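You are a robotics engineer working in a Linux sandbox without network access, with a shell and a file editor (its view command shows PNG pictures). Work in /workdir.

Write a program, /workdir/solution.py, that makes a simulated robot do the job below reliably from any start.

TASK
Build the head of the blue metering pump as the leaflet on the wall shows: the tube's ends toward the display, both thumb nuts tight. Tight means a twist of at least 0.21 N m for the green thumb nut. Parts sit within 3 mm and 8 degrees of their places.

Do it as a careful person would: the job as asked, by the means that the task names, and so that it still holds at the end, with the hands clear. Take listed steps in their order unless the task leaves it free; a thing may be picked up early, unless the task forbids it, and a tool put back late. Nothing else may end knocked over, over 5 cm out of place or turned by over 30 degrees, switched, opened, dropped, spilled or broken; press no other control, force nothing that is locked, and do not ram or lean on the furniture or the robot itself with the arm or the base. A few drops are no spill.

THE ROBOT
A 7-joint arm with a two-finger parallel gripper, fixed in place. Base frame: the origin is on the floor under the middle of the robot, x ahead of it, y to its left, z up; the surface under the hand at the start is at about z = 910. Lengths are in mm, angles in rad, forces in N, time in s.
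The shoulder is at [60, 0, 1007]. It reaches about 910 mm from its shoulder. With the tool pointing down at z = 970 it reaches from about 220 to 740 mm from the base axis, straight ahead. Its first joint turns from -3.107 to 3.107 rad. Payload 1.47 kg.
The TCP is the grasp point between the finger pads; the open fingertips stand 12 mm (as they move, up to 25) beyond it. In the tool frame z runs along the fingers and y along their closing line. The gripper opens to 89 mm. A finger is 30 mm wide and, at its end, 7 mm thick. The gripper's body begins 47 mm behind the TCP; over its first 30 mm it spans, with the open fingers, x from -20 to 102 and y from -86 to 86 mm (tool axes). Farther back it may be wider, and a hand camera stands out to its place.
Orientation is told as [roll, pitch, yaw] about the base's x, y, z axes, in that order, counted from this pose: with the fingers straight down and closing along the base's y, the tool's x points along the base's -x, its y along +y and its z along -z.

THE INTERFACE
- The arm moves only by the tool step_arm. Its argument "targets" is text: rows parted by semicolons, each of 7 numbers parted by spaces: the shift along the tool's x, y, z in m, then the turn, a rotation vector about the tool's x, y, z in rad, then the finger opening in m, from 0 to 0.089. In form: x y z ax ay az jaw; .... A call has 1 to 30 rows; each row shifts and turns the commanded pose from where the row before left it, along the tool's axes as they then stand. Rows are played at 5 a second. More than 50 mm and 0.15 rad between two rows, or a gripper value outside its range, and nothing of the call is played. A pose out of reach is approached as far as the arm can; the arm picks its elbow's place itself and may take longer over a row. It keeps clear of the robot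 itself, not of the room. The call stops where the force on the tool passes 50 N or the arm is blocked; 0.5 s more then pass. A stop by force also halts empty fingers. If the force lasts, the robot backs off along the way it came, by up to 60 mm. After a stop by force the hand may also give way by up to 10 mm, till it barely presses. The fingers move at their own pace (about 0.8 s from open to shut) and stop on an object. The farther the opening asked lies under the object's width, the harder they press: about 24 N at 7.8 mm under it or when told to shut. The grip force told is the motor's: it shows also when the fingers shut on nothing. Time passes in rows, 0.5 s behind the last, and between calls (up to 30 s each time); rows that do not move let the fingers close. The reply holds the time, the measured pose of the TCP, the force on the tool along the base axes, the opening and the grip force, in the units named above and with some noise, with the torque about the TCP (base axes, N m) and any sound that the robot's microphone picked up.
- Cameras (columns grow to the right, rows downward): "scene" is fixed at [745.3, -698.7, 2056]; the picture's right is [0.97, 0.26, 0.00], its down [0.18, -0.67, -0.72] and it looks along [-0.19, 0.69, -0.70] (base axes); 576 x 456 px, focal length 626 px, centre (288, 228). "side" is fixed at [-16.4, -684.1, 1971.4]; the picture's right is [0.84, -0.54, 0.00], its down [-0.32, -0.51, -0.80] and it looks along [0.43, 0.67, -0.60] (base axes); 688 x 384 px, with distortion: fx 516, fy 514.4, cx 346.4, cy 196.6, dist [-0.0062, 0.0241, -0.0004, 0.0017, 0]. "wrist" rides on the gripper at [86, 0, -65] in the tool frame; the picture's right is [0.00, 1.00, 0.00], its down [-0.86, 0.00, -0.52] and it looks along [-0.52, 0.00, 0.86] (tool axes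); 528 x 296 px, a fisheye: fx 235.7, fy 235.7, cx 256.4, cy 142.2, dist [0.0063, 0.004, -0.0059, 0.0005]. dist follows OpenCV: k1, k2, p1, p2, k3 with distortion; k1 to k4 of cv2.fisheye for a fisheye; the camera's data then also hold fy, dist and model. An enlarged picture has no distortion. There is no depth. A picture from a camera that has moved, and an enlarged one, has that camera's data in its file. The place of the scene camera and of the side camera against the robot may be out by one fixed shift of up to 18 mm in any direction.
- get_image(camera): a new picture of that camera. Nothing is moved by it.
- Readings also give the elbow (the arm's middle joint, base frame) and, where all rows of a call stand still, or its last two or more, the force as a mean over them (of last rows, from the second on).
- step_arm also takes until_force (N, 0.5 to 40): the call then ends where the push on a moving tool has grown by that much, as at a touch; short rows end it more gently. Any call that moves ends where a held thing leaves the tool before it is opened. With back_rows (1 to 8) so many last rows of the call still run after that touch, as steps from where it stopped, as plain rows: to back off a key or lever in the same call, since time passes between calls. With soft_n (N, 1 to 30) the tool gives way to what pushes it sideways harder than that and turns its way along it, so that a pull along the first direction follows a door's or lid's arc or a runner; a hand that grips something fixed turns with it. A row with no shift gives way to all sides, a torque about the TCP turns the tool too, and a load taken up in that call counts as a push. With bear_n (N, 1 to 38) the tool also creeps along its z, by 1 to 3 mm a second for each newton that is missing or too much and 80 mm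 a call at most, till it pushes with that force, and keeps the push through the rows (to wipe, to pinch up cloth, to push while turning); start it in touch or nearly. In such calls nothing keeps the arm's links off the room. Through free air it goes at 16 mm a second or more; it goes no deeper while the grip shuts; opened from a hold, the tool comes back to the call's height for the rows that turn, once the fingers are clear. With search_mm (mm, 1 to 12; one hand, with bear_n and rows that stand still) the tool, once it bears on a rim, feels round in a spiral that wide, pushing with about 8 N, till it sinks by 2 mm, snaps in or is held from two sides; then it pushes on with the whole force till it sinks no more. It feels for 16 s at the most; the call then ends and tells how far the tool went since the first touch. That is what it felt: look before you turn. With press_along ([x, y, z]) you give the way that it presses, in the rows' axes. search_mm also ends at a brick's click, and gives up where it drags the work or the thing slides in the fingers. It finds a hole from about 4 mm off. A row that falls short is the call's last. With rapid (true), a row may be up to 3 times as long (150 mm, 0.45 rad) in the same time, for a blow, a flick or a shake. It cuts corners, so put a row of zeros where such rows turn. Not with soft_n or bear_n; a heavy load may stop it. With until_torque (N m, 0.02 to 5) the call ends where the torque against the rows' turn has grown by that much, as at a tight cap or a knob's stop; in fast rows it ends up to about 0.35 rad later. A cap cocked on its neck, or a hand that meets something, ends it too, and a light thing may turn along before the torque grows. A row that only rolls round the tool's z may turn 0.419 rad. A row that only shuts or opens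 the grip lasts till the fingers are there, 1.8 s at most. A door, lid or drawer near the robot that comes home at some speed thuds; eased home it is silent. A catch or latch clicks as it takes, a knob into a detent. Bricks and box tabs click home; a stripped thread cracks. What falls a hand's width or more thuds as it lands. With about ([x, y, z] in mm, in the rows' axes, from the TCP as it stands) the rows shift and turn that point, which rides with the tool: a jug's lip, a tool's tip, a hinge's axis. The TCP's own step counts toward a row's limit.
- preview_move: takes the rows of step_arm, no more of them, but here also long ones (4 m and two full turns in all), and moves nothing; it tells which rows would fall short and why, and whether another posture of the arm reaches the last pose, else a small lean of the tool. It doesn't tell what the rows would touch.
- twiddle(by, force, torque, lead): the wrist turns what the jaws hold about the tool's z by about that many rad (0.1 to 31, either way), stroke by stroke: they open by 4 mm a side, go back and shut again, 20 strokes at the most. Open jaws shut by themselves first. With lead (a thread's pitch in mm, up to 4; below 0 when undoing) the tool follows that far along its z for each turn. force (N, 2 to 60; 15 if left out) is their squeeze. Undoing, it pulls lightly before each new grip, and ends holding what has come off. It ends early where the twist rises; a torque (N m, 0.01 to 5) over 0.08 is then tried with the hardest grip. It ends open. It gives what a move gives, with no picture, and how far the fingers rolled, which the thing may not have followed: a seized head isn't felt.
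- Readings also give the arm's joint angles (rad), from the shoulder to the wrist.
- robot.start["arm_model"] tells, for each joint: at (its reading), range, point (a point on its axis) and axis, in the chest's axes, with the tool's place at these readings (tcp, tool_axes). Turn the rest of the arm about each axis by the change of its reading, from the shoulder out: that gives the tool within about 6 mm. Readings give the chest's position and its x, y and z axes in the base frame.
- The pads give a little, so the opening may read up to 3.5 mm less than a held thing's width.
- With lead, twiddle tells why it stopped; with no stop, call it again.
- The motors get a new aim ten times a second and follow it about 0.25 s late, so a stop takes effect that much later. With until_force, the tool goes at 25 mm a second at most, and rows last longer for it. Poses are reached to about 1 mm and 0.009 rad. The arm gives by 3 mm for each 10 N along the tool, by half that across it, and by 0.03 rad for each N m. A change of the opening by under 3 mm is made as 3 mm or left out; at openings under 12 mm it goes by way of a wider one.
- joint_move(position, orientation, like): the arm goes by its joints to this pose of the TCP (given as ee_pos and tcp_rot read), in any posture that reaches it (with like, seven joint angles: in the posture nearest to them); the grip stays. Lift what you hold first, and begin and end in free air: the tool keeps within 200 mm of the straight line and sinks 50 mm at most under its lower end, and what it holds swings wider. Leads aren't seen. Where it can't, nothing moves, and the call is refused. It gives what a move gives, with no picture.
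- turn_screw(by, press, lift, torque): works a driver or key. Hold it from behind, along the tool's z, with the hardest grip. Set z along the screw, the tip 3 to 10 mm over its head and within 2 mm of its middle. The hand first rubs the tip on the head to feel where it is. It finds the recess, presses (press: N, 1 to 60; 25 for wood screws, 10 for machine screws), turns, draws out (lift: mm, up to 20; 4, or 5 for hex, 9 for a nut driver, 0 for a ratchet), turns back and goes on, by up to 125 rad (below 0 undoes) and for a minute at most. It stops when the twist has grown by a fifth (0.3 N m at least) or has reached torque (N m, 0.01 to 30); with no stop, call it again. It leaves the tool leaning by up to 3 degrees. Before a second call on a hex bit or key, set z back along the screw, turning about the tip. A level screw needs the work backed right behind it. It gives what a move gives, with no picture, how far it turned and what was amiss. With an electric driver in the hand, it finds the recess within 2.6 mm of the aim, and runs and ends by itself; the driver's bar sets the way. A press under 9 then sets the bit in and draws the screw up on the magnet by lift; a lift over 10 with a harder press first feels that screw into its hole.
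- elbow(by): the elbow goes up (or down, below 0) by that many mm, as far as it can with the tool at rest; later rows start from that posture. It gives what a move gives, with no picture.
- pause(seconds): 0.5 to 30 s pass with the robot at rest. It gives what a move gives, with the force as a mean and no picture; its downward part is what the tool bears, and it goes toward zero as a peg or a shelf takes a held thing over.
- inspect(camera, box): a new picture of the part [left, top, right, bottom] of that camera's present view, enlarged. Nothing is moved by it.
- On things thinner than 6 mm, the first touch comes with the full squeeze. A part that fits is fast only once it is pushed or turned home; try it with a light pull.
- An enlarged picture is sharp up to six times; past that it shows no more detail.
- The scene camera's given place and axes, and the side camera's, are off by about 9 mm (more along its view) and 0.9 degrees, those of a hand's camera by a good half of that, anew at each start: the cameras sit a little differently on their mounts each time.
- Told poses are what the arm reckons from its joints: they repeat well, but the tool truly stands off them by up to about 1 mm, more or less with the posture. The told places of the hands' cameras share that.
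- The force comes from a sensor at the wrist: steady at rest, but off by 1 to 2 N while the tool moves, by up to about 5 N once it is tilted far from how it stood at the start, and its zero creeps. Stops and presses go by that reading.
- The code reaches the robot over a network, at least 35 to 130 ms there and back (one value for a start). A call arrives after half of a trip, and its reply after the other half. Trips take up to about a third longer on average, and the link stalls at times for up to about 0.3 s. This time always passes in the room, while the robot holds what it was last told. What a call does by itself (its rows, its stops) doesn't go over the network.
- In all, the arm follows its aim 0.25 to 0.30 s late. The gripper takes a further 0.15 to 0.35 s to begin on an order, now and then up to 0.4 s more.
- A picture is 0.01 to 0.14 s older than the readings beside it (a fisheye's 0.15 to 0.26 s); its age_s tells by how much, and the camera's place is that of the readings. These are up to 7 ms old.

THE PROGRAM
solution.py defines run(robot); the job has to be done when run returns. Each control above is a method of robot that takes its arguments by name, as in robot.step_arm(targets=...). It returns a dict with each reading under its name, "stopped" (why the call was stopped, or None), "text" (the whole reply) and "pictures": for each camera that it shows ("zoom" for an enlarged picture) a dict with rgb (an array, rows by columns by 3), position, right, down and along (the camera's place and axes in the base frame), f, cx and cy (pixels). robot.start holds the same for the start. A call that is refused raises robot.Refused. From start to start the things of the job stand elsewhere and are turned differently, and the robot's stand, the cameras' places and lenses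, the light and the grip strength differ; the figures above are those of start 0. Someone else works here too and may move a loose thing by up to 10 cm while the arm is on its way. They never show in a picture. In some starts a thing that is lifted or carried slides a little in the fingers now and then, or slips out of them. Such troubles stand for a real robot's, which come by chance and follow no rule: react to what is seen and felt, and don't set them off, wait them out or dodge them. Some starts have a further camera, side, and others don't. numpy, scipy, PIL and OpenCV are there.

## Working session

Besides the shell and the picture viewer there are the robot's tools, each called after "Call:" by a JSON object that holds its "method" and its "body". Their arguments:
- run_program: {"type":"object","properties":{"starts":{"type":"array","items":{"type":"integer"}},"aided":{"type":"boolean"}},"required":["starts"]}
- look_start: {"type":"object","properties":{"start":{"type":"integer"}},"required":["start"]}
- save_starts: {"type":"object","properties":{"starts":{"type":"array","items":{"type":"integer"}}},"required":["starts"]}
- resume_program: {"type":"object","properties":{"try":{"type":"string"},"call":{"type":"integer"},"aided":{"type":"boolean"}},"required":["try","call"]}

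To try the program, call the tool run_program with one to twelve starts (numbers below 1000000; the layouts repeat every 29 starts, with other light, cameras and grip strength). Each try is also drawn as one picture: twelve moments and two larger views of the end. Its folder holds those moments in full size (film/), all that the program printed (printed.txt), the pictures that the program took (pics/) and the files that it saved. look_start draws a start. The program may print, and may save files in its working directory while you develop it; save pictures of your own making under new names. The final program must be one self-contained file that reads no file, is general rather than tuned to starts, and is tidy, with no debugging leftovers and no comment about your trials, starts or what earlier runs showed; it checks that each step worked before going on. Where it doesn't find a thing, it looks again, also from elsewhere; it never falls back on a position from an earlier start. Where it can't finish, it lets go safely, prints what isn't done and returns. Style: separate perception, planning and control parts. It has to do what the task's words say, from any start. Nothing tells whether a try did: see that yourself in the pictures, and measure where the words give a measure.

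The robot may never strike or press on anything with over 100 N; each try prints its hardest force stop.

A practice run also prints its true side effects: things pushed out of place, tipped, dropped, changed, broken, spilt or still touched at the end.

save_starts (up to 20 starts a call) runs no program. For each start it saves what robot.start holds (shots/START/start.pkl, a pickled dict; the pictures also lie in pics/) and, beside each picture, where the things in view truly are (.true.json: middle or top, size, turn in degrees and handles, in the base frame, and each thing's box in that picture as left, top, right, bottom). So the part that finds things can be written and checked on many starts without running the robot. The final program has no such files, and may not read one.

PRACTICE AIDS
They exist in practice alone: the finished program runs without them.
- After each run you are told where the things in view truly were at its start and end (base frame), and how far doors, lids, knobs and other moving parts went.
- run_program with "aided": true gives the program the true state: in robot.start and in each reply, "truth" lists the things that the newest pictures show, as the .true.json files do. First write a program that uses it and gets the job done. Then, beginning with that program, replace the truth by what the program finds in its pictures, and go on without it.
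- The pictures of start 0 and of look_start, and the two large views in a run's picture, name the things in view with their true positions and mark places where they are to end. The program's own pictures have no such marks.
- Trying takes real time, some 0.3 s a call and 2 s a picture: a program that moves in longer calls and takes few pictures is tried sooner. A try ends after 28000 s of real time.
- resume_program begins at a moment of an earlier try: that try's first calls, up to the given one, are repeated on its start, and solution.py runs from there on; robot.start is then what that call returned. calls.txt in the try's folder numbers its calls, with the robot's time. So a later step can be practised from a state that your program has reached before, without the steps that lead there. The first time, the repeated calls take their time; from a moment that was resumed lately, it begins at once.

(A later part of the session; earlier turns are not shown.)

Call:
{"method": "run_program", "body": {"starts": [128,129,130,131,132,133,135,136,137,138,139,145]}}

```text
start 128: the program ran to its end; ended at 1008 s after 495 calls; force stops 0; side effects: none; picture: runs/064_start128/film.png
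truly, at the start (base frame, mm): yellow pump rotor middle [360.0, 188.0, 924.0], turned -126.0 degrees; pump roller middle [458.0, 238.0, 919.0], turned -73.0 degrees; pump roller middle [506.0, -61.0, 919.0], turned 66.0 degrees; pump roller middle [437.0, -7.0, 919.0], turned 65.0 degrees; pump roller middle [360.0, 54.0, 919.0], turned 146.0 degrees; red tube cassette middle [492.0, 366.0, 925.0], turned 77.0 degrees; clear pump cover middle [612.0, 309.0, 931.0], turned -82.0 degrees; green thumb nut middle [692.0, 170.0, 918.0], turned -152.0 degrees; green thumb nut middle [653.0, 64.0, 918.0], turned 69.0 degrees; metering pump middle [515.0, 120.0, 971.0], turned -90.0 degrees
truly, at the end (base frame, mm): yellow pump rotor middle [515.0, 120.0, 992.0], turned -89.0 degrees; pump roller middle [537.0, 120.0, 997.0], turned -70.0 degrees; pump roller middle [516.0, 97.0, 997.0], turned 70.0 degrees; pump roller middle [515.0, 142.0, 997.0], turned 66.0 degrees; pump roller middle [493.0, 120.0, 997.0], turned 146.0 degrees; red tube cassette middle [516.0, 120.0, 993.0], turned -91.0 degrees; clear pump cover middle [515.0, 121.0, 1011.0], turned -90.0 degrees; green thumb nut middle [515.0, 173.0, 1022.0], turned -161.0 degrees; green thumb nut middle [515.0, 67.0, 1022.0], turned 62.0 degrees; metering pump middle [515.0, 120.0, 971.0], turned -90.0 degrees; medium measuring cylinder middle [750.0, 80.0, 1010.0], turned -90.0 degrees; cover rest middle [612.0, 309.0, 919.0], turned -82.0 degrees; kitchen scale tare button middle [714.0, 265.0, 929.0], slid to -0.0 (shut 0.0, open 2.0); leaflet middle [945.0, 235.0, 1285.0], turned -90.0 degrees; kitchen scale middle [800.0, 320.0, 919.0], turned -90.0 degrees; reagent bottle cap middle [900.0, 60.0, 1040.0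], turned -98.0 degrees
truly, parts that move: kitchen scale tare button slides from 0 (shut) to 2 (open) mm: -0 at the start, -0 to -0 on the way, -0 at the end; top wide drawer slides from 0 (shut) to 420 (open) mm: 0 at the start, 0 to 0 on the way, 0 at the end; middle wide drawer slides from 0 (shut) to 420 (open) mm: 0 at the start, 0 to 0 on the way, 0 at the end
roller: it is no longer where it lay | The pump head is built.

start 129: the program ran to its end; ended at 928 s after 457 calls; force stops 0; side effects: none; picture: runs/064_start129/film.png
truly, at the start (base frame, mm): yellow pump rotor middle [277.0, 109.0, 924.0], turned -106.0 degrees; pump roller middle [404.0, 76.0, 919.0], turned -127.0 degrees; pump roller middle [351.0, 282.0, 919.0], turned -109.0 degrees; pump roller middle [269.0, 240.0, 919.0], turned 165.0 degrees; pump roller middle [372.0, -18.0, 919.0], turned 8.0 degrees; red tube cassette middle [326.0, 446.0, 925.0], turned -3.0 degrees; clear pump cover middle [558.0, 433.0, 931.0], turned -82.0 degrees; green thumb nut middle [610.0, 295.0, 918.0], turned 59.0 degrees; green thumb nut middle [318.0, -30.0, 918.0], turned -39.0 degrees; dirty beaker middle [530.0, -90.0, 946.0], turned -30.0 degrees; metering pump middle [465.0, 220.0, 971.0], turned -90.0 degrees
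truly, at the end (base frame, mm): yellow pump rotor middle [465.0, 220.0, 992.0], turned -91.0 degrees; pump roller middle [465.0, 242.0, 997.0], turned -131.0 degrees; pump roller middle [487.0, 219.0, 997.0], turned -156.0 degrees; pump roller middle [443.0, 220.0, 997.0], turned 165.0 degrees; pump roller middle [465.0, 198.0, 997.0], turned 72.0 degrees; red tube cassette middle [466.0, 220.0, 993.0], turned -90.0 degrees; clear pump cover middle [466.0, 219.0, 1011.0], turned -90.0 degrees; green thumb nut middle [465.0, 167.0, 1022.0], turned 40.0 degrees; green thumb nut middle [465.0, 273.0, 1022.0], turned -57.0 degrees; metering pump middle [465.0, 220.0, 971.0], turned -90.0 degrees; medium measuring cylinder middle [700.0, 180.0, 1010.0], turned -90.0 degrees; cover rest middle [558.0, 433.0, 919.0], turned -82.0 degrees; kitchen scale tare button middle [664.0, 365.0, 929.0], slid to -0.0 (shut 0.0, open 2.0); leaflet middle [895.0, 335.0, 1285.0], turned -90.0 degrees; kitchen scale middle [750.0, 420.0, 919.0], turned -90.0 degrees; reagent bottle cap middle [850.0, 160.0, 1040.0], turned -98.0 degrees
truly, parts that move: kitchen scale tare button slides from 0 (shut) to 2 (open) mm: -0 at the start, -0 to -0 on the way, -0 at the end
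The pump head is built.

start 130: the program ran to its end; ended at 997 s after 493 calls; force stops 0; side effects: none; picture: runs/064_start130/film.png
truly, at the start (base frame, mm): yellow pump rotor middle [385.0, 332.0, 924.0], turned -137.0 degrees; pump roller middle [329.0, -25.0, 919.0], turned -133.0 degrees; pump roller middle [368.0, -72.0, 919.0], turned 53.0 degrees; pump roller middle [511.0, -180.0, 919.0], turned -33.0 degrees; pump roller middle [334.0, 33.0, 919.0], turned -11.0 degrees; red tube cassette middle [330.0, 143.0, 925.0], turned 84.0 degrees; clear pump cover middle [597.0, 323.0, 931.0], turned -78.0 degrees; green thumb nut middle [752.0, 8.0, 918.0], turned 87.0 degrees; green thumb nut middle [674.0, -48.0, 918.0], turned -134.0 degrees; metering pump middle [515.0, 120.0, 971.0], turned -90.0 degrees; dirty beaker middle [580.0, -190.0, 946.0], turned -30.0 degrees
truly, at the end (base frame, mm): yellow pump rotor middle [515.0, 120.0, 992.0], turned -90.0 degrees; pump roller middle [516.0, 98.0, 997.0], turned -77.0 degrees; pump roller middle [515.0, 142.0, 997.0], turned 49.0 degrees; pump roller middle [493.0, 120.0, 997.0], turned -35.0 degrees; pump roller middle [537.0, 119.0, 997.0], turned -16.0 degrees; red tube cassette middle [516.0, 120.0, 993.0], turned -90.0 degrees; clear pump cover middle [516.0, 120.0, 1011.0], turned -90.0 degrees; green thumb nut middle [515.0, 173.0, 1022.0], turned 68.0 degrees; green thumb nut middle [515.0, 67.0, 1022.0], turned -154.0 degrees; metering pump middle [515.0, 120.0, 971.0], turned -90.0 degrees; medium measuring cylinder middle [750.0, 80.0, 1010.0], turned -90.0 degrees; cover rest middle [597.0, 323.0, 919.0], turned -78.0 degrees; kitchen scale tare button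 middle [714.0, 265.0, 929.0], slid to -0.0 (shut 0.0, open 2.0); leaflet middle [945.0, 235.0, 1285.0], turned -90.0 degrees; kitchen scale middle [800.0, 320.0, 919.0], turned -90.0 degrees; reagent bottle cap middle [900.0, 60.0, 1040.0], turned -98.0 degrees
truly, parts that move: kitchen scale tare button slides from 0 (shut) to 2 (open) mm: -0 at the start, -0 to -0 on the way, -0 at the end
roller: none was found | The pump head is built.

start 131: the program ran to its end; ended at 916 s after 448 calls; force stops 0; side effects: none; picture: runs/064_start131/film.png
truly, at the start (base frame, mm): yellow pump rotor middle [178.0, 402.0, 924.0], turned 104.0 degrees; pump roller middle [261.0, 290.0, 919.0], turned 178.0 degrees; pump roller middle [374.0, 362.0, 919.0], turned 9.0 degrees; pump roller middle [292.0, 369.0, 919.0], turned -93.0 degrees; pump roller middle [458.0, 411.0, 919.0], turned 28.0 degrees; red tube cassette middle [130.0, 548.0, 925.0], turned 21.0 degrees; clear pump cover middle [389.0, 663.0, 931.0], turned -44.0 degrees; green thumb nut middle [412.0, 292.0, 918.0], turned 0.0 degrees; green thumb nut middle [413.0, 390.0, 918.0], turned -157.0 degrees
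truly, at the end (base frame, mm): yellow pump rotor middle [350.0, 520.0, 992.0], turned 134.0 degrees; pump roller middle [365.0, 505.0, 997.0], turned -167.0 degrees; pump roller middle [335.0, 536.0, 997.0], turned 88.0 degrees; pump roller middle [334.0, 505.0, 997.0], turned -73.0 degrees; pump roller middle [365.0, 535.0, 997.0], turned 11.0 degrees; red tube cassette middle [350.0, 521.0, 993.0], turned -46.0 degrees; clear pump cover middle [350.0, 520.0, 1011.0], turned -45.0 degrees; green thumb nut middle [312.0, 557.0, 1022.0], turned -4.0 degrees; green thumb nut middle [387.0, 482.0, 1022.0], turned -148.0 degrees; metering pump middle [350.0, 520.0, 971.0], turned -45.0 degrees; cover rest middle [390.0, 663.0, 919.0], turned -44.0 degrees; medium measuring cylinder middle [544.0, 658.0, 1010.0], turned -45.0 degrees; kitchen scale tare button middle [388.0, 763.0, 929.0], slid to -0.0 (shut 0.0, open 2.0); leaflet middle [572.0, 905.0, 1285.0], turned -45.0 degrees; kitchen scale middle [410.0, 863.0, 919.0], turned -45.0 degrees; reagent bottle cap middle [664.0, 750.0, 1040.0], turned -53.0 degrees
truly, parts that move: kitchen scale tare button slides from 0 (shut) to 2 (open) mm: -0 at the start, -0 to -0 on the way, -0 at the end; top wide drawer slides from 0 (shut) to 420 (open) mm: 0 at the start, 0 to 0 on the way, 0 at the end; middle wide drawer slides from 0 (shut) to 420 (open) mm: 0 at the start, 0 to 0 on the way, 0 at the end
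The pump head is built.

start 132: the program ran to its end; ended at 990 s after 499 calls; force stops 0; side effects: none; picture: runs/064_start132/film.png
truly, at the start (base frame, mm): yellow pump rotor middle [160.0, 558.0, 924.0], turned 70.0 degrees; pump roller middle [309.0, 158.0, 919.0], turned -45.0 degrees; pump roller middle [306.0, 278.0, 919.0], turned -81.0 degrees; pump roller middle [442.0, 385.0, 919.0], turned -96.0 degrees; pump roller middle [215.0, 481.0, 919.0], turned -156.0 degrees; red tube cassette middle [202.0, 350.0, 925.0], turned 159.0 degrees; clear pump cover middle [246.0, 670.0, 931.0], turned -51.0 degrees; green thumb nut middle [548.0, 445.0, 918.0], turned 96.0 degrees; green thumb nut middle [482.0, 300.0, 918.0], turned 137.0 degrees
truly, at the end (base frame, mm): yellow pump rotor middle [350.0, 449.0, 992.0], turned 135.0 degrees; pump roller middle [366.0, 434.0, 997.0], turned -60.0 degrees; pump roller middle [335.0, 433.0, 997.0], turned -91.0 degrees; pump roller middle [366.0, 464.0, 997.0], turned -81.0 degrees; pump roller middle [334.0, 465.0, 997.0], turned -175.0 degrees; red tube cassette middle [351.0, 450.0, 993.0], turned -45.0 degrees; clear pump cover middle [351.0, 449.0, 1011.0], turned -45.0 degrees; green thumb nut middle [387.0, 411.0, 1022.0], turned 103.0 degrees; green thumb nut middle [313.0, 486.0, 1022.0], turned 137.0 degrees; metering pump middle [350.0, 449.0, 971.0], turned -45.0 degrees; medium measuring cylinder middle [544.0, 587.0, 1010.0], turned -45.0 degrees; cover rest middle [246.0, 670.0, 919.0], turned -51.0 degrees; kitchen scale tare button middle [388.0, 692.0, 929.0], slid to -0.0 (shut 0.0, open 2.0); leaflet middle [572.0, 834.0, 1285.0], turned -45.0 degrees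; kitchen scale middle [410.0, 792.0, 919.0], turned -45.0 degrees; reagent bottle cap middle [665.0, 679.0, 1040.0], turned -53.0 degrees
truly, parts that move: kitchen scale tare button slides from 0 (shut) to 2 (open) mm: -0 at the start, -0 to -0 on the way, -0 at the end; middle wide drawer slides from 0 (shut) to 420 (open) mm: 0 at the start, 0 to 0 on the way, 0 at the end
roller: it is no longer where it lay | The pump head is built.

start 133: the program ran to its end; ended at 987 s after 495 calls; force stops 0; side effects: none; picture: runs/064_start133/film.png
truly, at the start (base frame, mm): yellow pump rotor middle [93.0, 474.0, 924.0], turned -168.0 degrees; pump roller middle [229.0, 400.0, 919.0], turned 5.0 degrees; pump roller middle [325.0, 432.0, 919.0], turned 138.0 degrees; pump roller middle [201.0, 311.0, 919.0], turned -54.0 degrees; pump roller middle [346.0, 272.0, 919.0], turned 114.0 degrees; red tube cassette middle [16.0, 589.0, 925.0], turned 91.0 degrees; clear pump cover middle [107.0, 757.0, 931.0], turned -64.0 degrees; green thumb nut middle [143.0, 340.0, 918.0], turned -45.0 degrees; green thumb nut middle [447.0, 467.0, 918.0], turned -78.0 degrees; dirty beaker middle [509.0, 382.0, 946.0], turned 15.0 degrees; metering pump middle [244.0, 555.0, 971.0], turned -45.0 degrees
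truly, at the end (base frame, mm): yellow pump rotor middle [244.0, 555.0, 992.0], turned -135.0 degrees; pump roller middle [229.0, 570.0, 997.0], turned 52.0 degrees; pump roller middle [260.0, 571.0, 997.0], turned 148.0 degrees; pump roller middle [229.0, 539.0, 997.0], turned -36.0 degrees; pump roller middle [259.0, 539.0, 997.0], turned 126.0 degrees; red tube cassette middle [245.0, 556.0, 993.0], turned -45.0 degrees; clear pump cover middle [244.0, 555.0, 1011.0], turned -45.0 degrees; green thumb nut middle [207.0, 592.0, 1022.0], turned -79.0 degrees; green thumb nut middle [281.0, 517.0, 1022.0], turned -106.0 degrees; metering pump middle [244.0, 555.0, 971.0], turned -45.0 degrees; medium measuring cylinder middle [438.0, 693.0, 1010.0], turned -45.0 degrees; cover rest middle [107.0, 757.0, 919.0], turned -64.0 degrees; kitchen scale tare button middle [282.0, 798.0, 929.0], slid to -0.0 (shut 0.0, open 2.0); leaflet middle [466.0, 940.0, 1285.0], turned -45.0 degrees; kitchen scale middle [304.0, 898.0, 919.0], turned -45.0 degrees; reagent bottle cap middle [559.0, 785.0, 1040.0], turned -53.0 degrees
truly, parts that move: kitchen scale tare button slides from 0 (shut) to 2 (open) mm: -0 at the start, -0 to -0 on the way, -0 at the end
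rotor: it is no longer where it lay | The pump head is built.

start 135: the program ran to its end; ended at 943 s after 458 calls; force stops 0; side effects: none; picture: runs/064_start135/film.png
truly, at the start (base frame, mm): yellow pump rotor middle [333.0, 81.0, 924.0], turned -114.0 degrees; pump roller middle [540.0, 183.0, 919.0], turned 163.0 degrees; pump roller middle [414.0, -80.0, 919.0], turned 147.0 degrees; pump roller middle [419.0, -37.0, 919.0], turned -154.0 degrees; pump roller middle [334.0, -139.0, 919.0], turned -66.0 degrees; red tube cassette middle [357.0, 238.0, 925.0], turned 162.0 degrees; clear pump cover middle [603.0, 282.0, 931.0], turned -107.0 degrees; green thumb nut middle [544.0, -73.0, 918.0], turned 110.0 degrees; green thumb nut middle [654.0, 14.0, 918.0], turned 29.0 degrees; dirty beaker middle [580.0, -240.0, 946.0], turned -30.0 degrees; metering pump middle [515.0, 70.0, 971.0], turned -90.0 degrees
truly, at the end (base frame, mm): yellow pump rotor middle [515.0, 70.0, 992.0], turned -90.0 degrees; pump roller middle [537.0, 71.0, 997.0], turned 160.0 degrees; pump roller middle [493.0, 70.0, 997.0], turned 145.0 degrees; pump roller middle [515.0, 92.0, 997.0], turned -148.0 degrees; pump roller middle [514.0, 48.0, 997.0], turned -71.0 degrees; red tube cassette middle [516.0, 70.0, 993.0], turned -90.0 degrees; clear pump cover middle [515.0, 70.0, 1011.0], turned -89.0 degrees; green thumb nut middle [515.0, 17.0, 1022.0], turned 94.0 degrees; green thumb nut middle [515.0, 123.0, 1022.0], turned 12.0 degrees; metering pump middle [515.0, 70.0, 971.0], turned -90.0 degrees; medium measuring cylinder middle [750.0, 30.0, 1010.0], turned -90.0 degrees; cover rest middle [603.0, 282.0, 919.0], turned -107.0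 degrees; kitchen scale tare button middle [714.0, 215.0, 929.0], slid to -0.0 (shut 0.0, open 2.0); leaflet middle [945.0, 185.0, 1285.0], turned -90.0 degrees; kitchen scale middle [800.0, 270.0, 919.0], turned -90.0 degrees; reagent bottle cap middle [900.0, 10.0, 1040.0], turned -98.0 degrees
truly, parts that move: kitchen scale tare button slides from 0 (shut) to 2 (open) mm: -0 at the start, -0 to -0 on the way, -0 at the end
The pump head is built.

start 136: the program ran to its end; ended at 926 s after 452 calls; force stops 0; side effects: none; picture: runs/064_start136/film.png
truly, at the start (base frame, mm): yellow pump rotor middle [302.0, 261.0, 924.0], turned 74.0 degrees; pump roller middle [485.0, 35.0, 919.0], turned -72.0 degrees; pump roller middle [404.0, 257.0, 919.0], turned -172.0 degrees; pump roller middle [431.0, 67.0, 919.0], turned -171.0 degrees; pump roller middle [359.0, 139.0, 919.0], turned -20.0 degrees; red tube cassette middle [372.0, 429.0, 925.0], turned -134.0 degrees; clear pump cover middle [624.0, 427.0, 931.0], turned -78.0 degrees; green thumb nut middle [499.0, 95.0, 918.0], turned -129.0 degrees; green thumb nut middle [506.0, 356.0, 918.0], turned 156.0 degrees
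truly, at the end (base frame, mm): yellow pump rotor middle [515.0, 220.0, 992.0], turned 89.0 degrees; pump roller middle [515.0, 198.0, 997.0], turned -76.0 degrees; pump roller middle [537.0, 220.0, 997.0], turned 129.0 degrees; pump roller middle [515.0, 242.0, 997.0], turned -169.0 degrees; pump roller middle [493.0, 220.0, 997.0], turned -18.0 degrees; red tube cassette middle [516.0, 220.0, 993.0], turned -90.0 degrees; clear pump cover middle [515.0, 220.0, 1011.0], turned -90.0 degrees; green thumb nut middle [515.0, 167.0, 1022.0], turned -144.0 degrees; green thumb nut middle [515.0, 273.0, 1022.0], turned 141.0 degrees; metering pump middle [515.0, 220.0, 971.0], turned -90.0 degrees; medium measuring cylinder middle [750.0, 180.0, 1010.0], turned -90.0 degrees; cover rest middle [625.0, 427.0, 919.0], turned -78.0 degrees; kitchen scale tare button middle [714.0, 365.0, 929.0], slid to -0.0 (shut 0.0, open 2.0); leaflet middle [945.0, 335.0, 1285.0], turned -90.0 degrees; kitchen scale middle [800.0, 420.0, 919.0], turned -90.0 degrees; reagent bottle cap middle [900.0, 160.0, 1040.0], turned -98.0 degrees
truly, parts that move: kitchen scale tare button slides from 0 (shut) to 2 (open) mm: -0 at the start, -0 to -0 on the way, -0 at the end
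The pump head is built.

start 137: the program ran to its end; ended at 1054 s after 535 calls; force stops 0; side effects: none; picture: runs/064_start137/film.png
truly, at the start (base frame, mm): yellow pump rotor middle [442.0, -42.0, 924.0], turned 171.0 degrees; pump roller middle [286.0, 163.0, 919.0], turned 174.0 degrees; pump roller middle [352.0, -112.0, 919.0], turned 134.0 degrees; pump roller middle [402.0, 52.0, 919.0], turned -91.0 degrees; pump roller middle [340.0, 67.0, 919.0], turned -122.0 degrees; red tube cassette middle [351.0, 342.0, 925.0], turned 151.0 degrees; clear pump cover middle [531.0, 342.0, 931.0], turned -86.0 degrees; green thumb nut middle [341.0, 222.0, 918.0], turned 117.0 degrees; green thumb nut middle [596.0, 34.0, 918.0], turned -99.0 degrees; dirty beaker middle [530.0, -140.0, 946.0], turned -30.0 degrees
truly, at the end (base frame, mm): yellow pump rotor middle [465.0, 169.0, 992.0], turned 179.0 degrees; pump roller middle [465.0, 192.0, 997.0], turned 165.0 degrees; pump roller middle [465.0, 147.0, 997.0], turned 137.0 degrees; pump roller middle [443.0, 169.0, 997.0], turned -179.0 degrees; pump roller middle [487.0, 169.0, 997.0], turned -61.0 degrees; red tube cassette middle [466.0, 170.0, 993.0], turned -90.0 degrees; clear pump cover middle [466.0, 170.0, 1011.0], turned -90.0 degrees; green thumb nut middle [465.0, 117.0, 1022.0], turned 116.0 degrees; green thumb nut middle [465.0, 223.0, 1022.0], turned -117.0 degrees; metering pump middle [465.0, 170.0, 971.0], turned -90.0 degrees; cover rest middle [531.0, 342.0, 919.0], turned -86.0 degrees; medium measuring cylinder middle [700.0, 130.0, 1010.0], turned -90.0 degrees; kitchen scale tare button middle [664.0, 315.0, 929.0], slid to -0.0 (shut 0.0,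 open 2.0); leaflet middle [895.0, 285.0, 1285.0], turned -90.0 degrees; kitchen scale middle [750.0, 370.0, 919.0], turned -90.0 degrees; reagent bottle cap middle [850.0, 110.0, 1040.0], turned -98.0 degrees
truly, parts that move: kitchen scale tare button slides from 0 (shut) to 2 (open) mm: -0 at the start, -0 to -0 on the way, -0 at the end; middle wide drawer slides from 0 (shut) to 420 (open) mm: 0 at the start, 0 to 0 on the way, 0 at the end
roller: it is not between the fingers | roller: it slipped out of the fingers | The pump head is built.

start 138: the program ran to its end; ended at 924 s after 456 calls; force stops 0; side effects: none; picture: runs/064_start138/film.png
truly, at the start (base frame, mm): yellow pump rotor middle [266.0, -272.0, 924.0], turned 68.0 degrees; pump roller middle [328.0, -397.0, 919.0], turned 40.0 degrees; pump roller middle [319.0, -483.0, 919.0], turned -27.0 degrees; pump roller middle [459.0, -207.0, 919.0], turned 161.0 degrees; pump roller middle [333.0, -329.0, 919.0], turned -176.0 degrees; red tube cassette middle [526.0, -110.0, 925.0], turned 90.0 degrees; clear pump cover middle [672.0, -263.0, 931.0], turned -166.0 degrees; green thumb nut middle [386.0, -221.0, 918.0], turned -81.0 degrees; green thumb nut middle [472.0, -480.0, 918.0], turned 169.0 degrees; metering pump middle [449.0, -350.0, 971.0], turned -135.0 degrees; dirty beaker middle [276.0, -615.0, 946.0], turned -75.0 degrees
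truly, at the end (base frame, mm): yellow pump rotor middle [449.0, -350.0, 992.0], turned 45.0 degrees; pump roller middle [464.0, -335.0, 997.0], turned 53.0 degrees; pump roller middle [434.0, -366.0, 997.0], turned -10.0 degrees; pump roller middle [434.0, -335.0, 997.0], turned 144.0 degrees; pump roller middle [465.0, -365.0, 997.0], turned -164.0 degrees; red tube cassette middle [450.0, -351.0, 993.0], turned -135.0 degrees; clear pump cover middle [449.0, -351.0, 1011.0], turned -135.0 degrees; green thumb nut middle [487.0, -313.0, 1022.0], turned -115.0 degrees; green thumb nut middle [412.0, -387.0, 1022.0], turned 161.0 degrees; metering pump middle [449.0, -350.0, 971.0], turned -135.0 degrees; medium measuring cylinder middle [587.0, -544.0, 1010.0], turned -135.0 degrees; cover rest middle [672.0, -263.0, 919.0], turned -166.0 degrees; kitchen scale tare button middle [692.0, -388.0, 929.0], slid to -0.0 (shut 0.0, open 2.0); leaflet middle [834.0, -572.0, 1285.0], turned -135.0 degrees; kitchen scale middle [792.0, -410.0, 919.0], turned -135.0 degrees; reagent bottle cap middle [679.0, -665.0, 1040.0], turned -143.0 degrees
truly, parts that move: kitchen scale tare button slides from 0 (shut) to 2 (open) mm: -0 at the start, -0 to -0 on the way, -0 at the end; top wide drawer slides from 0 (shut) to 420 (open) mm: 0 at the start, 0 to 0 on the way, 0 at the end; middle wide drawer slides from 0 (shut) to 420 (open) mm: 0 at the start, 0 to 0 on the way, 0 at the end
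The pump head is built.

start 139: the program ran to its end; ended at 1283 s after 671 calls; force stops 0; side effects: none; picture: runs/064_start139/film.png
truly, at the start (base frame, mm): yellow pump rotor middle [18.0, 618.0, 924.0], turned 159.0 degrees; pump roller middle [151.0, 542.0, 919.0], turned -45.0 degrees; pump roller middle [453.0, 321.0, 919.0], turned -78.0 degrees; pump roller middle [108.0, 519.0, 919.0], turned 93.0 degrees; pump roller middle [233.0, 320.0, 919.0], turned -57.0 degrees; red tube cassette middle [144.0, 379.0, 925.0], turned 116.0 degrees; clear pump cover middle [205.0, 730.0, 931.0], turned -18.0 degrees; green thumb nut middle [462.0, 381.0, 918.0], turned -118.0 degrees; green thumb nut middle [328.0, 333.0, 918.0], turned -153.0 degrees; metering pump middle [279.0, 520.0, 971.0], turned -45.0 degrees; cover rest middle [205.0, 730.0, 919.0], turned -18.0 degrees
truly, at the end (base frame, mm): yellow pump rotor middle [279.0, 519.0, 992.0], turned 135.0 degrees; pump roller middle [295.0, 535.0, 997.0], turned -90.0 degrees; pump roller middle [295.0, 504.0, 997.0], turned -17.0 degrees; pump roller middle [264.0, 504.0, 997.0], turned -158.0 degrees; pump roller middle [264.0, 535.0, 997.0], turned -69.0 degrees; red tube cassette middle [280.0, 520.0, 993.0], turned -45.0 degrees; clear pump cover middle [279.0, 520.0, 1011.0], turned -45.0 degrees; green thumb nut middle [242.0, 557.0, 1022.0], turned -143.0 degrees; green thumb nut middle [317.0, 482.0, 1022.0], turned -140.0 degrees; metering pump middle [279.0, 520.0, 971.0], turned -45.0 degrees; medium measuring cylinder middle [474.0, 658.0, 1010.0], turned -45.0 degrees; cover rest middle [205.0, 730.0, 919.0], turned -18.0 degrees; kitchen scale tare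 button middle [317.0, 763.0, 929.0], slid to -0.0 (shut 0.0, open 2.0); leaflet middle [501.0, 905.0, 1285.0], turned -45.0 degrees; kitchen scale middle [339.0, 863.0, 919.0], turned -45.0 degrees; reagent bottle cap middle [594.0, 750.0, 1040.0], turned -53.0 degrees
truly, parts that move: kitchen scale tare button slides from 0 (shut) to 2 (open) mm: -0 at the start, -0 to -0 on the way, -0 at the end; middle wide drawer slides from 0 (shut) to 420 (open) mm: 0 at the start, 0 to 0 on the way, 0 at the end
roller: it slipped out of the fingers | roller: it lay badly, so it was first laid anew | roller: it slipped out of the fingers | roller: the hand was stopped on its way | roller: the hand was stopped on its way | The pump head is built.

start 145: the program ran to its end; ended at 1000 s after 503 calls; force stops 0; side effects: none; picture: runs/064_start145/film.png
truly, at the start (base frame, mm): yellow pump rotor middle [412.0, 350.0, 924.0], turned 43.0 degrees; pump roller middle [457.0, 104.0, 919.0], turned -21.0 degrees; pump roller middle [312.0, 79.0, 919.0], turned -62.0 degrees; pump roller middle [274.0, 333.0, 919.0], turned 169.0 degrees; pump roller middle [547.0, 19.0, 919.0], turned 140.0 degrees; red tube cassette middle [458.0, 492.0, 925.0], turned 81.0 degrees; clear pump cover middle [635.0, 305.0, 931.0], turned -92.0 degrees; green thumb nut middle [368.0, 218.0, 918.0], turned -67.0 degrees; green thumb nut middle [390.0, 138.0, 918.0], turned -67.0 degrees; dirty beaker middle [580.0, -90.0, 946.0], turned -30.0 degrees
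truly, at the end (base frame, mm): yellow pump rotor middle [515.0, 220.0, 992.0], turned 1.0 degrees; pump roller middle [537.0, 221.0, 997.0], turned -28.0 degrees; pump roller middle [493.0, 220.0, 997.0], turned -26.0 degrees; pump roller middle [516.0, 198.0, 997.0], turned 161.0 degrees; pump roller middle [515.0, 242.0, 997.0], turned 135.0 degrees; red tube cassette middle [516.0, 220.0, 993.0], turned -90.0 degrees; clear pump cover middle [515.0, 220.0, 1011.0], turned -90.0 degrees; green thumb nut middle [515.0, 167.0, 1022.0], turned -83.0 degrees; green thumb nut middle [515.0, 273.0, 1022.0], turned -77.0 degrees; metering pump middle [515.0, 220.0, 971.0], turned -90.0 degrees; cover rest middle [635.0, 305.0, 919.0], turned -92.0 degrees; medium measuring cylinder middle [750.0, 180.0, 1010.0], turned -90.0 degrees; kitchen scale tare button middle [714.0, 365.0, 929.0], slid to -0.0 (shut 0.0, open 2.0); leaflet middle [945.0, 335.0, 1285.0], turned -90.0 degrees; kitchen scale middle [800.0, 420.0, 919.0], turned -90.0 degrees; reagent bottle cap middle [900.0, 160.0, 1040.0], turned -98.0 degrees
truly, parts that move: kitchen scale tare button slides from 0 (shut) to 2 (open) mm: -0 at the start, -0 to -0 on the way, -0 at the end; middle wide drawer slides from 0 (shut) to 420 (open) mm: 0 at the start, 0 to 0 on the way, 0 at the end
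roller: it is no longer where it lay | The pump head is built.
```

```bash
cd /workdir/runs; grep -n -B3 -A12 "none was found" 064_start130/log.txt | cut -c1-260; grep -n "map_bench" 064_start130/log.txt | cut -c1-500; echo ======; grep -n -B6 -A3 -E "^roller" 064_start137/log.txt | cut -c1-260; echo ======; grep -n -B6 -A3 -E "^roller" 064_start139/log.txt | cut -c1-300
```

```text
39-  #101 find_in_hand: roller change=[0.12 0.25 0.03] [ 0.03 -0.1   0.04] agree=0.77
40-  #108 refine: roller off=[0.21 0.24 0.04] agree=0.95
41-#108 t=182.0 install roller at [485.8 120.1 1084.3 y180 l17]
42:roller: none was found
43-#108 t=182.0 let_go  at [485.8 120.1 1084.3 y180 l17]
44-#109 t=184.2 survey  at [486.0 119.5 1209.6 y180 l17]
45-  #144 calibrate: mount=[-4.95 -0.66 -5.76  0.5   0.27  0.  ]
46-  #144 map_bench: pump [515.3 119.5 977.8 y-0 l-0] cov[595.4 322.8 930.9 y-78 l0]; cas[332.1 142.6 924.9 y84 l-0]; thu[752.8 8.2 917.7 y-0 l0]; thu[675.1 -48.4 917.8 y-0 l-0]; rol[329.5 -25.2 918.8 y-0 l-0]
47-#144 t=218.8 install roller at [490.1 112.4 1123.6 y-56 l0]
48-  #144 plan_transfer: hand=[332.8 -23.3 943.8 y30 l9] roll=-0.00 wind=-2.53 slack=344 room=15.0 seat=[515.2 101.3 1021.8 y90 l9]
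49-  #148 identify: roller off=[-0.07 -0.36] at [329.43 -25.58 918.81] tilt=0 agree=1.00
50-  #151 refine: roller off=[-0.02  0.08 -0.06] agree=0.95
51-#152 t=255.2 insert roller at [332.5 -23.6 944.1 y30 l8]
52-  #154 fit: plate change=[ 0.16 -0.19  0.38] -0.04 n=96 agree=0.99
53-  #155 find_in_hand: roller change=[-0.14  0.3  -0.02] [-0.   -0.16 -0.01] agree=0.84
54-  #162 refine: roller off=[ 0.28 -0.27 -0.02] agree=0.95
7:  #39 map_bench: pump [515.2 119.4 977.5 y-0 l0] cov[596.9 322.6 930.5 y-77 l-0]; cas[332.2 142.4 924.6 y84 l-0]; rot[385.6 332.0 923.6 y43 l0]; thu[752.2 7.7 917.5 y0 l0]; thu[674.8 -48.9 917.5 y0 l0]; rol[334.1 33.2 918.5 y-0 l-0]; rol[511.6 -179.9 918.6 y0 l-0]; rol[368.2 -72.3 918.5 y-0 l0]
46:  #144 map_bench: pump [515.3 119.5 977.8 y-0 l-0] cov[595.4 322.8 930.9 y-78 l0]; cas[332.1 142.6 924.9 y84 l-0]; thu[752.8 8.2 917.7 y-0 l0]; thu[675.1 -48.4 917.8 y-0 l-0]; rol[329.5 -25.2 918.8 y-0 l-0]
======
10-  #48 find_in_hand: rotor change=[-0.35 -0.33 -0.05] [ 0.01  0.26 -0.11] agree=0.70
11-  #55 refine: rotor off=[ 0.34 -0.1  -0.2 ] agree=0.77
12-#55 t=90.4 install roller at [465.7 168.5 1074.7 y-90 l-0]
13-  #55 plan_transfer: hand=[401.2 48.6 944.4 y-105 l9] roll=0.00 wind=1.17 slack=330 room=15.0 seat=[486.6 165.4 1022.7 y-105 l9]
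14-  #58 identify: roller off=[-0.19 -0.11] at [402.01  52.14 919.42] tilt=0 agree=0.99
15-  #61 refine: roller off=[-0.35  0.47 -0.01] agree=0.14
16:roller: it is not between the fingers
17-#61 t=100.9 let_go  at [401.0 48.1 944.8 y-105 l9]
18-#62 t=103.5 survey  at [400.1 49.1 1210.6 y-105 l9]
19-  #97 calibrate: mount=[-0.43  2.43 -3.14  0.27 -0.04 -0.44]
--
37-#131 t=218.4 install roller at [465.8 191.3 1083.7 y-90 l0]
38-  #131 plan_transfer: hand=[329.4 0.7 944.2 y-30 l9] roll=-0.00 wind=2.62 slack=346 room=15.0 seat=[445.3 166.0 1022.6 y-61 l9]
39-  #134 identify: roller off=[-0.28  0.11] at [325.81   2.74 919.21] tilt=0 agree=1.00
40-  #137 refine: roller off=[-0.01 -0.09  0.04] agree=0.88
41-#138 t=231.2 insert roller at [329.7 0.5 944.4 y-30 l9]
42-  #139 t=235.1 step  STOP=stopped in row 11: the held thing left the tool  [326.0, 143.5, 984.6] w=9.2 F=[0.0, -0.1, 0.2]
43:roller: it slipped out of the fingers
44-#139 t=235.1 let_go  at [326.0 143.5 984.6 y-56 l9]
45-#140 t=237.3 survey  at [325.6 143.4 1210.5 y-56 l9]
46-  #175 calibrate: mount=[-0.56  2.3  -3.11  0.23 -0.03 -0.44]
======
20-#73 t=120.2 install roller at [291.0 535.4 1084.8 y165 l9]
21-  #73 plan_transfer: hand=[106.5 518.2 943.9 y-30 l-0] roll=-0.00 wind=1.14 slack=161 room=15.0 seat=[263.3 534.8 1022.2 y-45 l-0]
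22-  #77 identify: roller off=[ 0.64 -0.15] at [107.18 518.04 919.68] tilt=0 agree=0.97
23-  #80 refine: roller off=[ 0.26 -0.18 -0.13] agree=0.91
24-#81 t=135.4 insert roller at [107.9 518.2 944.0 y-30 l-0]
25-  #82 t=140.2 step  STOP=stopped in row 19: the held thing left the tool  [262.9, 534.7, 1053.8] w=9.6 F=[-0.3, -0.6, 0.0]
26:roller: it slipped out of the fingers
27-#82 t=140.2 let_go  at [262.9 534.7 1053.8 y-45 l0]
28-#83 t=142.2 survey  at [261.0 528.2 1210.5 y-45 l3]
29-  #118 calibrate: mount=[ 2.28  3.69  0.59 -0.09 -0.07 -0.18]
--
32-  #118 find_stray: [224.65 503.15 988.92] tilt=90
33-  #119 t=208.4 elbo  STOP=None  [268.9, 495.6, 1124.4] w=88.8 F=[-0.1, -0.3, -0.2]
34-  #119 plan_righting: hand=[213.4 503.1 1009.6 y-180 l43] wind=-1.27 room=15.0 land=[48.4 455.9 942.3 y-90 l-32] wind=-0.03 room=15.0
35-  #123 identify: roller off=[-9.22  0.31] at [224.43 503.33 988.89] tilt=90 agree=0.80
36-  #126 refine: roller off=[-0.25  0.09 -0.03] agree=0.68
37-#127 t=227.2 set_down  at [213.0 503.2 1009.5 y179 l43]
38:roller: it lay badly, so it was first laid anew
39-#130 t=237.9 let_go  at [48.5 455.6 942.4 y-90 l-31]
40-#131 t=240.5 survey  at [50.1 390.1 1210.1 y-90 l-32]
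41-  #166 calibrate: mount=[ 2.85  2.14  0.9  -0.31 -0.14 -0.16]
--
61-#202 t=349.8 install roller at [262.6 504.5 1084.7 y-75 l0]
62-  #202 plan_transfer: hand=[452.7 321.3 943.7 y-60 l-0] roll=0.00 wind=1.41 slack=173 room=15.0 seat=[294.5 503.8 1022.0 y-45 l0]
63-  #205 identify: roller off=[ 0.3  -0.65] at [452.96 320.66 919.42] tilt=0 agree=1.00
64-  #208 refine: roller off=[-0.15  0.06 -0.14] agree=0.86
65-#209 t=362.5 insert roller at [452.7 321.0 943.8 y-60 l0]
66-  #210 t=366.9 step  STOP=stopped in row 16: the held thing left the tool  [226.8, 412.2, 1015.0] w=10.0 F=[-0.3, -0.3, -0.5]
67:roller: it slipped out of the fingers
68-#210 t=366.9 let_go  at [226.8 412.2 1015.0 y-46 l-0]
69-#211 t=369.0 survey  at [226.9 411.6 1210.0 y-46 l0]
70-  #246 calibrate: mount=[ 2.88  3.04  1.04 -0.22 -0.14 -0.16]
71-  #246 map_bench: pump [278.7 518.9 977.7 y45 l-0] cov[205.0 728.3 930.9 y-18 l0]; cas[143.5 379.2 924.8 y116 l-0]; thu[326.7 332.8 917.7 y-0 l0]; thu[460.5 381.5 917.7 y-0 l-0]; rol[262.2 431.1 918.7 y0 l-0]
72-#246 t=404.1 install roller at [269.5 496.2 1124.0 y-4 l0]
73-  #246 plan_transfer: hand=[262.2 431.1 943.0 y-45 l-0] roll=0.00 wind=1.22 slack=202 room=-2.4 seat=[294.2 503.3 1021.0 y-60 l-0]
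74:roller: the hand was stopped on its way
75-#248 t=424.2 let_go  at [264.4 434.4 999.5 y-45 l0]
76-#249 t=426.4 survey  at [262.1 432.5 1201.6 y-45 l0]
77-  #284 calibrate: mount=[ 3.21  3.16  1.28 -0.15 -0.18 -0.19]
78-  #284 map_bench: pump [278.8 518.7 976.4 y45 l-0] cov[205.5 729.5 929.5 y-18 l0]; cas[144.0 378.4 923.5 y116 l-0]; thu[327.4 331.8 916.4 y-0 l-0]; thu[461.7 380.3 916.5 y0 l-0]; rol[262.8 430.2 917.4 y0 l-0]
79-#284 t=461.7 install roller at [268.2 494.4 1122.9 y-4 l0]
80-  #284 plan_transfer: hand=[262.8 430.2 941.7 y135 l0] roll=-0.00 wind=-1.92 slack=203 room=-2.3 seat=[294.4 503.2 1019.7 y150 l0]
81:roller: the hand was stopped on its way
82-#287 t=491.6 let_go  at [265.9 434.7 999.3 y135 l-0]
83-#288 t=493.8 survey  at [263.7 431.7 1200.6 y135 l-0]
84-  #323 calibrate: mount=[ 2.3   3.54  0.98 -0.07 -0.1  -0.17]
```

```bash
cd /workdir/runs; sed -n 84,100p 064_start139/log.txt | cut -c1-300; awk '$1>=246 && $1<=249 || $1>=284 && $1<=288 || $1>=323 && $1<=335' 064_start139/joints.txt | cut -c1-220; sed -n 246,250p 064_start139/calls.txt | cut -c1-200; cat ../src/20_robot_model.py
```

```text
  #323 calibrate: mount=[ 2.3   3.54  0.98 -0.07 -0.1  -0.17]
  #323 map_bench: pump [278.6 519.0 977.6 y45 l-0] cov[206.3 728.9 930.7 y-18 l0]; cas[144.3 379.1 924.7 y116 l-0]; thu[327.9 332.2 917.6 y0 l-0]; thu[461.2 381.6 917.6 y0 l0]; rol[262.3 430.9 918.6 y0 l-0]
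#323 t=530.0 install roller at [269.6 495.1 1123.1 y-4 l-0]
  #323 plan_transfer: hand=[256.7 425.2 942.9 y45 l-0] roll=-0.00 wind=2.79 slack=209 room=1.3 seat=[287.2 507.4 1020.9 y-30 l-0]
  #326 identify: roller off=[ 0.61 -0.85] at [262.93 430.01 918.57] tilt=0 agree=0.97
  #329 refine: roller off=[ 0.13 -0.03 -0.17] agree=0.95
#330 t=562.9 insert roller at [257.7 424.3 942.3 y45 l-0]
  #332 fit: plate change=[ 0.14 -0.32 -0.49] 0.02 n=94 agree=1.00
  #333 find_in_hand: roller change=[ 0.06 -0.37 -0.1 ] [-0.01 -0.09 -0.02] agree=0.71
  #340 refine: roller off=[0.14 0.06 0.01] agree=0.91
#340 t=579.1 install cassette at [287.5 507.7 1082.3 y-30 l-0]
  #340 plan_transfer: hand=[121.5 437.5 946.4 y-64 l0] roll=0.00 wind=0.59 slack=232 room=15.0 seat=[319.4 470.9 1013.8 y135 l0]
  #343 identify: cassette off=[-0.32 -1.11] at [143.94 377.96 923.99] tilt=0 agree=0.99
  #346 refine: cassette off=[ 0.67 -0.53 -0.21] agree=0.96
#347 t=590.7 insert cassette at [121.0 436.5 945.1 y-64 l-0]
  #350 fit: plate change=[0.35 0.74 0.04] -0.16 n=58 agree=1.00
  #351 find_in_hand: cassette change=[-0.65 -0.6  -0.19] [-0.03  0.09  0.04] agree=0.64
247 step [269.4, 496.1, 1124.0] [0.0, 0.0, -0.07] [-1.365, -0.326, 2.347, 1.269, 0.232, 1.637, -2.046] [70.1, 134.0, 1273.2] 30.8 
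248 step [264.4, 434.4, 999.5] [0.023, 0.002, -0.785] [-1.112, 0.002, 2.246, 1.953, -0.007, 1.169, -1.218] [82.0, 46.9, 1300.0] 32.5 
249 step [262.1, 432.5, 1201.6] [0.0, 0.002, -0.785] [-1.271, -0.171, 2.269, 1.21, 0.136, 1.817, -1.318] [74.0, 91.0, 1290.1] 30.8 
285 step [268.2, 494.4, 1122.8] [0.0, 0.0, -0.068] [-1.539, -0.274, 2.597, 1.288, 0.141, 1.616, -1.991] [83.0, 122.9, 1277.0] 30.8 
286 step [263.8, 439.7, 1080.1] [0.0, 0.004, 2.944] [-1.152, -0.033, 2.274, 1.693, 0.021, 1.428, 1.316] [79.0, 56.2, 1299.0] 30.8 
287 step [265.9, 434.7, 999.3] [-0.024, -0.002, 2.361] [-1.054, 0.0, 2.187, 1.953, -0.007, 1.164, 1.915] [82.0, 47.1, 1300.1] 32.5 
288 step [263.7, 431.7, 1200.6] [-0.002, -0.002, 2.362] [-1.173, -0.192, 2.136, 1.216, 0.168, 1.817, 1.794] [68.0, 94.0, 1289.0] 30.8 
324 step [269.4, 495.2, 1123.0] [0.003, 0.0, -0.074] [-1.51, -0.283, 2.555, 1.285, 0.157, 1.618, -1.997] [80.9, 125.0, 1276.0] 30.8 
325 step [255.8, 425.4, 990.8] [0.0, -0.002, 0.782] [-1.325, 0.026, 2.471, 1.997, -0.019, 1.164, -2.768] [83.8, 40.0, 1301.0] 30.8 
327 step [257.4, 424.9, 986.7] [0.0, -0.003, 0.791] [-1.323, 0.023, 2.466, 2.005, -0.016, 1.152, -2.784] [83.1, 41.2, 1301.0] 30.8 
328 step [257.7, 424.2, 942.2] [0.0, -0.002, 0.784] [-1.304, -0.024, 2.435, 2.093, 0.017, 1.028, -2.803] [80.1, 55.1, 1299.0] 30.8 
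330 step [257.7, 424.3, 942.3] [0.0, -0.002, 0.784] [-1.304, -0.024, 2.435, 2.093, 0.017, 1.028, -2.803] [80.0, 53.9, 1299.0] 18.4 
331 step [287.7, 507.9, 1051.9] [-0.002, 0.004, -0.52] [-1.499, -0.325, 2.527, 1.443, 0.19, 1.433, -1.595] [81.0, 136.0, 1270.9] 18.4 
334 step [287.6, 507.8, 1044.7] [-0.002, 0.004, -0.52] [-1.492, -0.325, 2.524, 1.468, 0.192, 1.412, -1.597] [80.0, 135.9, 1271.1] 18.4 
335 step [287.9, 507.8, 1042.5] [-0.002, 0.004, -0.52] [-1.491, -0.325, 2.522, 1.473, 0.192, 1.407, -1.597] [80.0, 135.9, 1271.1] 18.4 
246 404.1 s inspect
247 420.6 s step_arm
248 424.2 s step_arm
249 426.4 s step_arm
250 429.8 s step_arm
# ==================================================================================================
# The robot's build
# ==================================================================================================

TOOL_IN_HAND = np.diag([-1.0, 1.0, -1.0, 1.0])
SHOULDER = np.array([60.0, 0.0, 1007.0])
UPPER_ARM, FOREARM, FOREARM_KINK = 297.7, 351.2, 0.22
ARM_SPAN = 642.0            # shoulder to wrist centre, with the elbow not quite straight
WRIST_LENGTH, WRIST_OFFSET = 246.8, 76.0
MAST_SIDE = 1.62            # with the wrist farther left, the forearm nears the robot's own mast
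FULL_OPENING = 89.0
CAMERA = (-86.0, 0.0, 65.0)
PALM = np.array([(-42, -52, 42), (38, 52, 150)])
LEANS = np.linspace(-0.55, 0.75, 14)    # within these the hand's body stays off the bench
SKIM = 1.5                  # how closely the fingertips may come to a surface


def finger_reach(opening):
    """How far the fingertips stand beyond the TCP."""
    return np.interp(opening, [19, 28, 40, 56, 70, 89], [25.3, 25.2, 24.3, 22, 19, 12.5])


def tip_height(hand, opening):
    """Height of the fingertips' lowest corner."""
    outer = opening / 2 + 7
    corners = list(product((-15, 15), (-outer, outer), [-finger_reach(opening)]))
    return apply(hand, corners)[:, 2].min()


def backed_off(hand, height):
    """The hand drawn up in the plane of its pads, which so pass what lies between them."""
    closing = hand[:3, 1]
    return frame(height * ((0, 0, 1) - closing[2] * closing) / (1 - closing[2] ** 2)) @ hand


def finger_boxes(opening):
    half, tip = opening / 2, -finger_reach(opening)
    boxes = []
    for depth, outer, low, high in ((16, half + 8, tip, tip + 11),
                                    (16, half + 16, tip + 11, tip + 42),
                                    (18, half + 37, tip + 42, tip + 62),
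                                    (18, 57 + 0.36 * opening, tip + 62, 75)):
        boxes += [[(-depth, half, low), (depth, outer, high)],
                  [(-depth, -outer, low), (depth, -half, high)]]
    return np.array(boxes)


def hand_boxes(opening):
    """Fingers, body, motor, camera and wrist, in the hand frame."""
    return np.concatenate([finger_boxes(opening), [PALM,
                                                   [(30, -18, 75), (58, 18, 128)],
                                                   [(-112, -16, 47), (-38, 16, 130)],
                                                   [(-50, -50, 150), (50, 50, 290)]]])


def azimuth(position):
    return np.arctan2(position[1] - SHOULDER[1], position[0] - SHOULDER[0])


def outward(position):
    return np.array([np.cos(azimuth(position)), np.sin(azimuth(position)), 0.0])


def stretch(hand):
    """The way from the shoulder to the wrist's centre, which stands off the hand's axis."""
    up = hand[:3, 2]
    way = hand[:3, 3] + WRIST_LENGTH * up - SHOULDER
    across = way - up * (way @ up)
    return way - WRIST_OFFSET * across / np.linalg.norm(across)


def slack(hand):
    """How much of the arm's reach this pose of the hand leaves unused; < 0 if out of reach."""
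    return ARM_SPAN - np.linalg.norm(stretch(hand))


def within_reach(hand):
    """The pose, drawn toward the robot if it lies beyond the arm's reach."""
    for _ in range(60):
        if slack(hand) > -1:
            break
        hand = frame(-5 * outward(hand[:3, 3])) @ hand
    return hand


def tipped(hand):
    """The pose, swung about the fingertips toward the robot if it lies beyond the arm's reach."""
    if slack(hand) >= 0:
        return hand
    beyond = finger_reach(FULL_OPENING / 2)
    tips = apply(hand, (0, 0, -beyond))
    way, axis = tips - SHOULDER, np.cross(tips - SHOULDER, hand[:3, 2])
    far, wrist = np.linalg.norm(way), np.hypot(WRIST_LENGTH + beyond, WRIST_OFFSET)
    needed = np.arccos(max((ARM_SPAN ** 2 - far ** 2 - wrist ** 2) / (2 * far * wrist), -1))
    present = np.arccos(way @ hand[:3, 2] / far) + np.arcsin(WRIST_OFFSET / wrist)
    return nudge([*tips, *(needed - present) * axis / np.linalg.norm(axis)]) @ frame(-tips) @ hand


def wrist_bend(hand):
    """The sine of the angle by which the hand points down from the forearm, with the elbow up."""
    way = stretch(hand)
    span = np.clip(np.linalg.norm(way), 100, ARM_SPAN)
    corner = np.arccos((span ** 2 + FOREARM ** 2 - UPPER_ARM ** 2) / (2 * span * FOREARM))
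    dip = corner + FOREARM_KINK - np.arctan2(way[2], np.hypot(way[0], way[1]))
    return frame(yaw=np.arctan2(way[1], way[0]), lean=dip)[:3, 2] @ hand[:3, 2]


def winding(hand):
    """The hand's yaw against the arm's plane; the last joint is in mid range where this is 0."""
    return wrap(yaw_of(hand) - azimuth(hand[:3, 3]) - PI)
```

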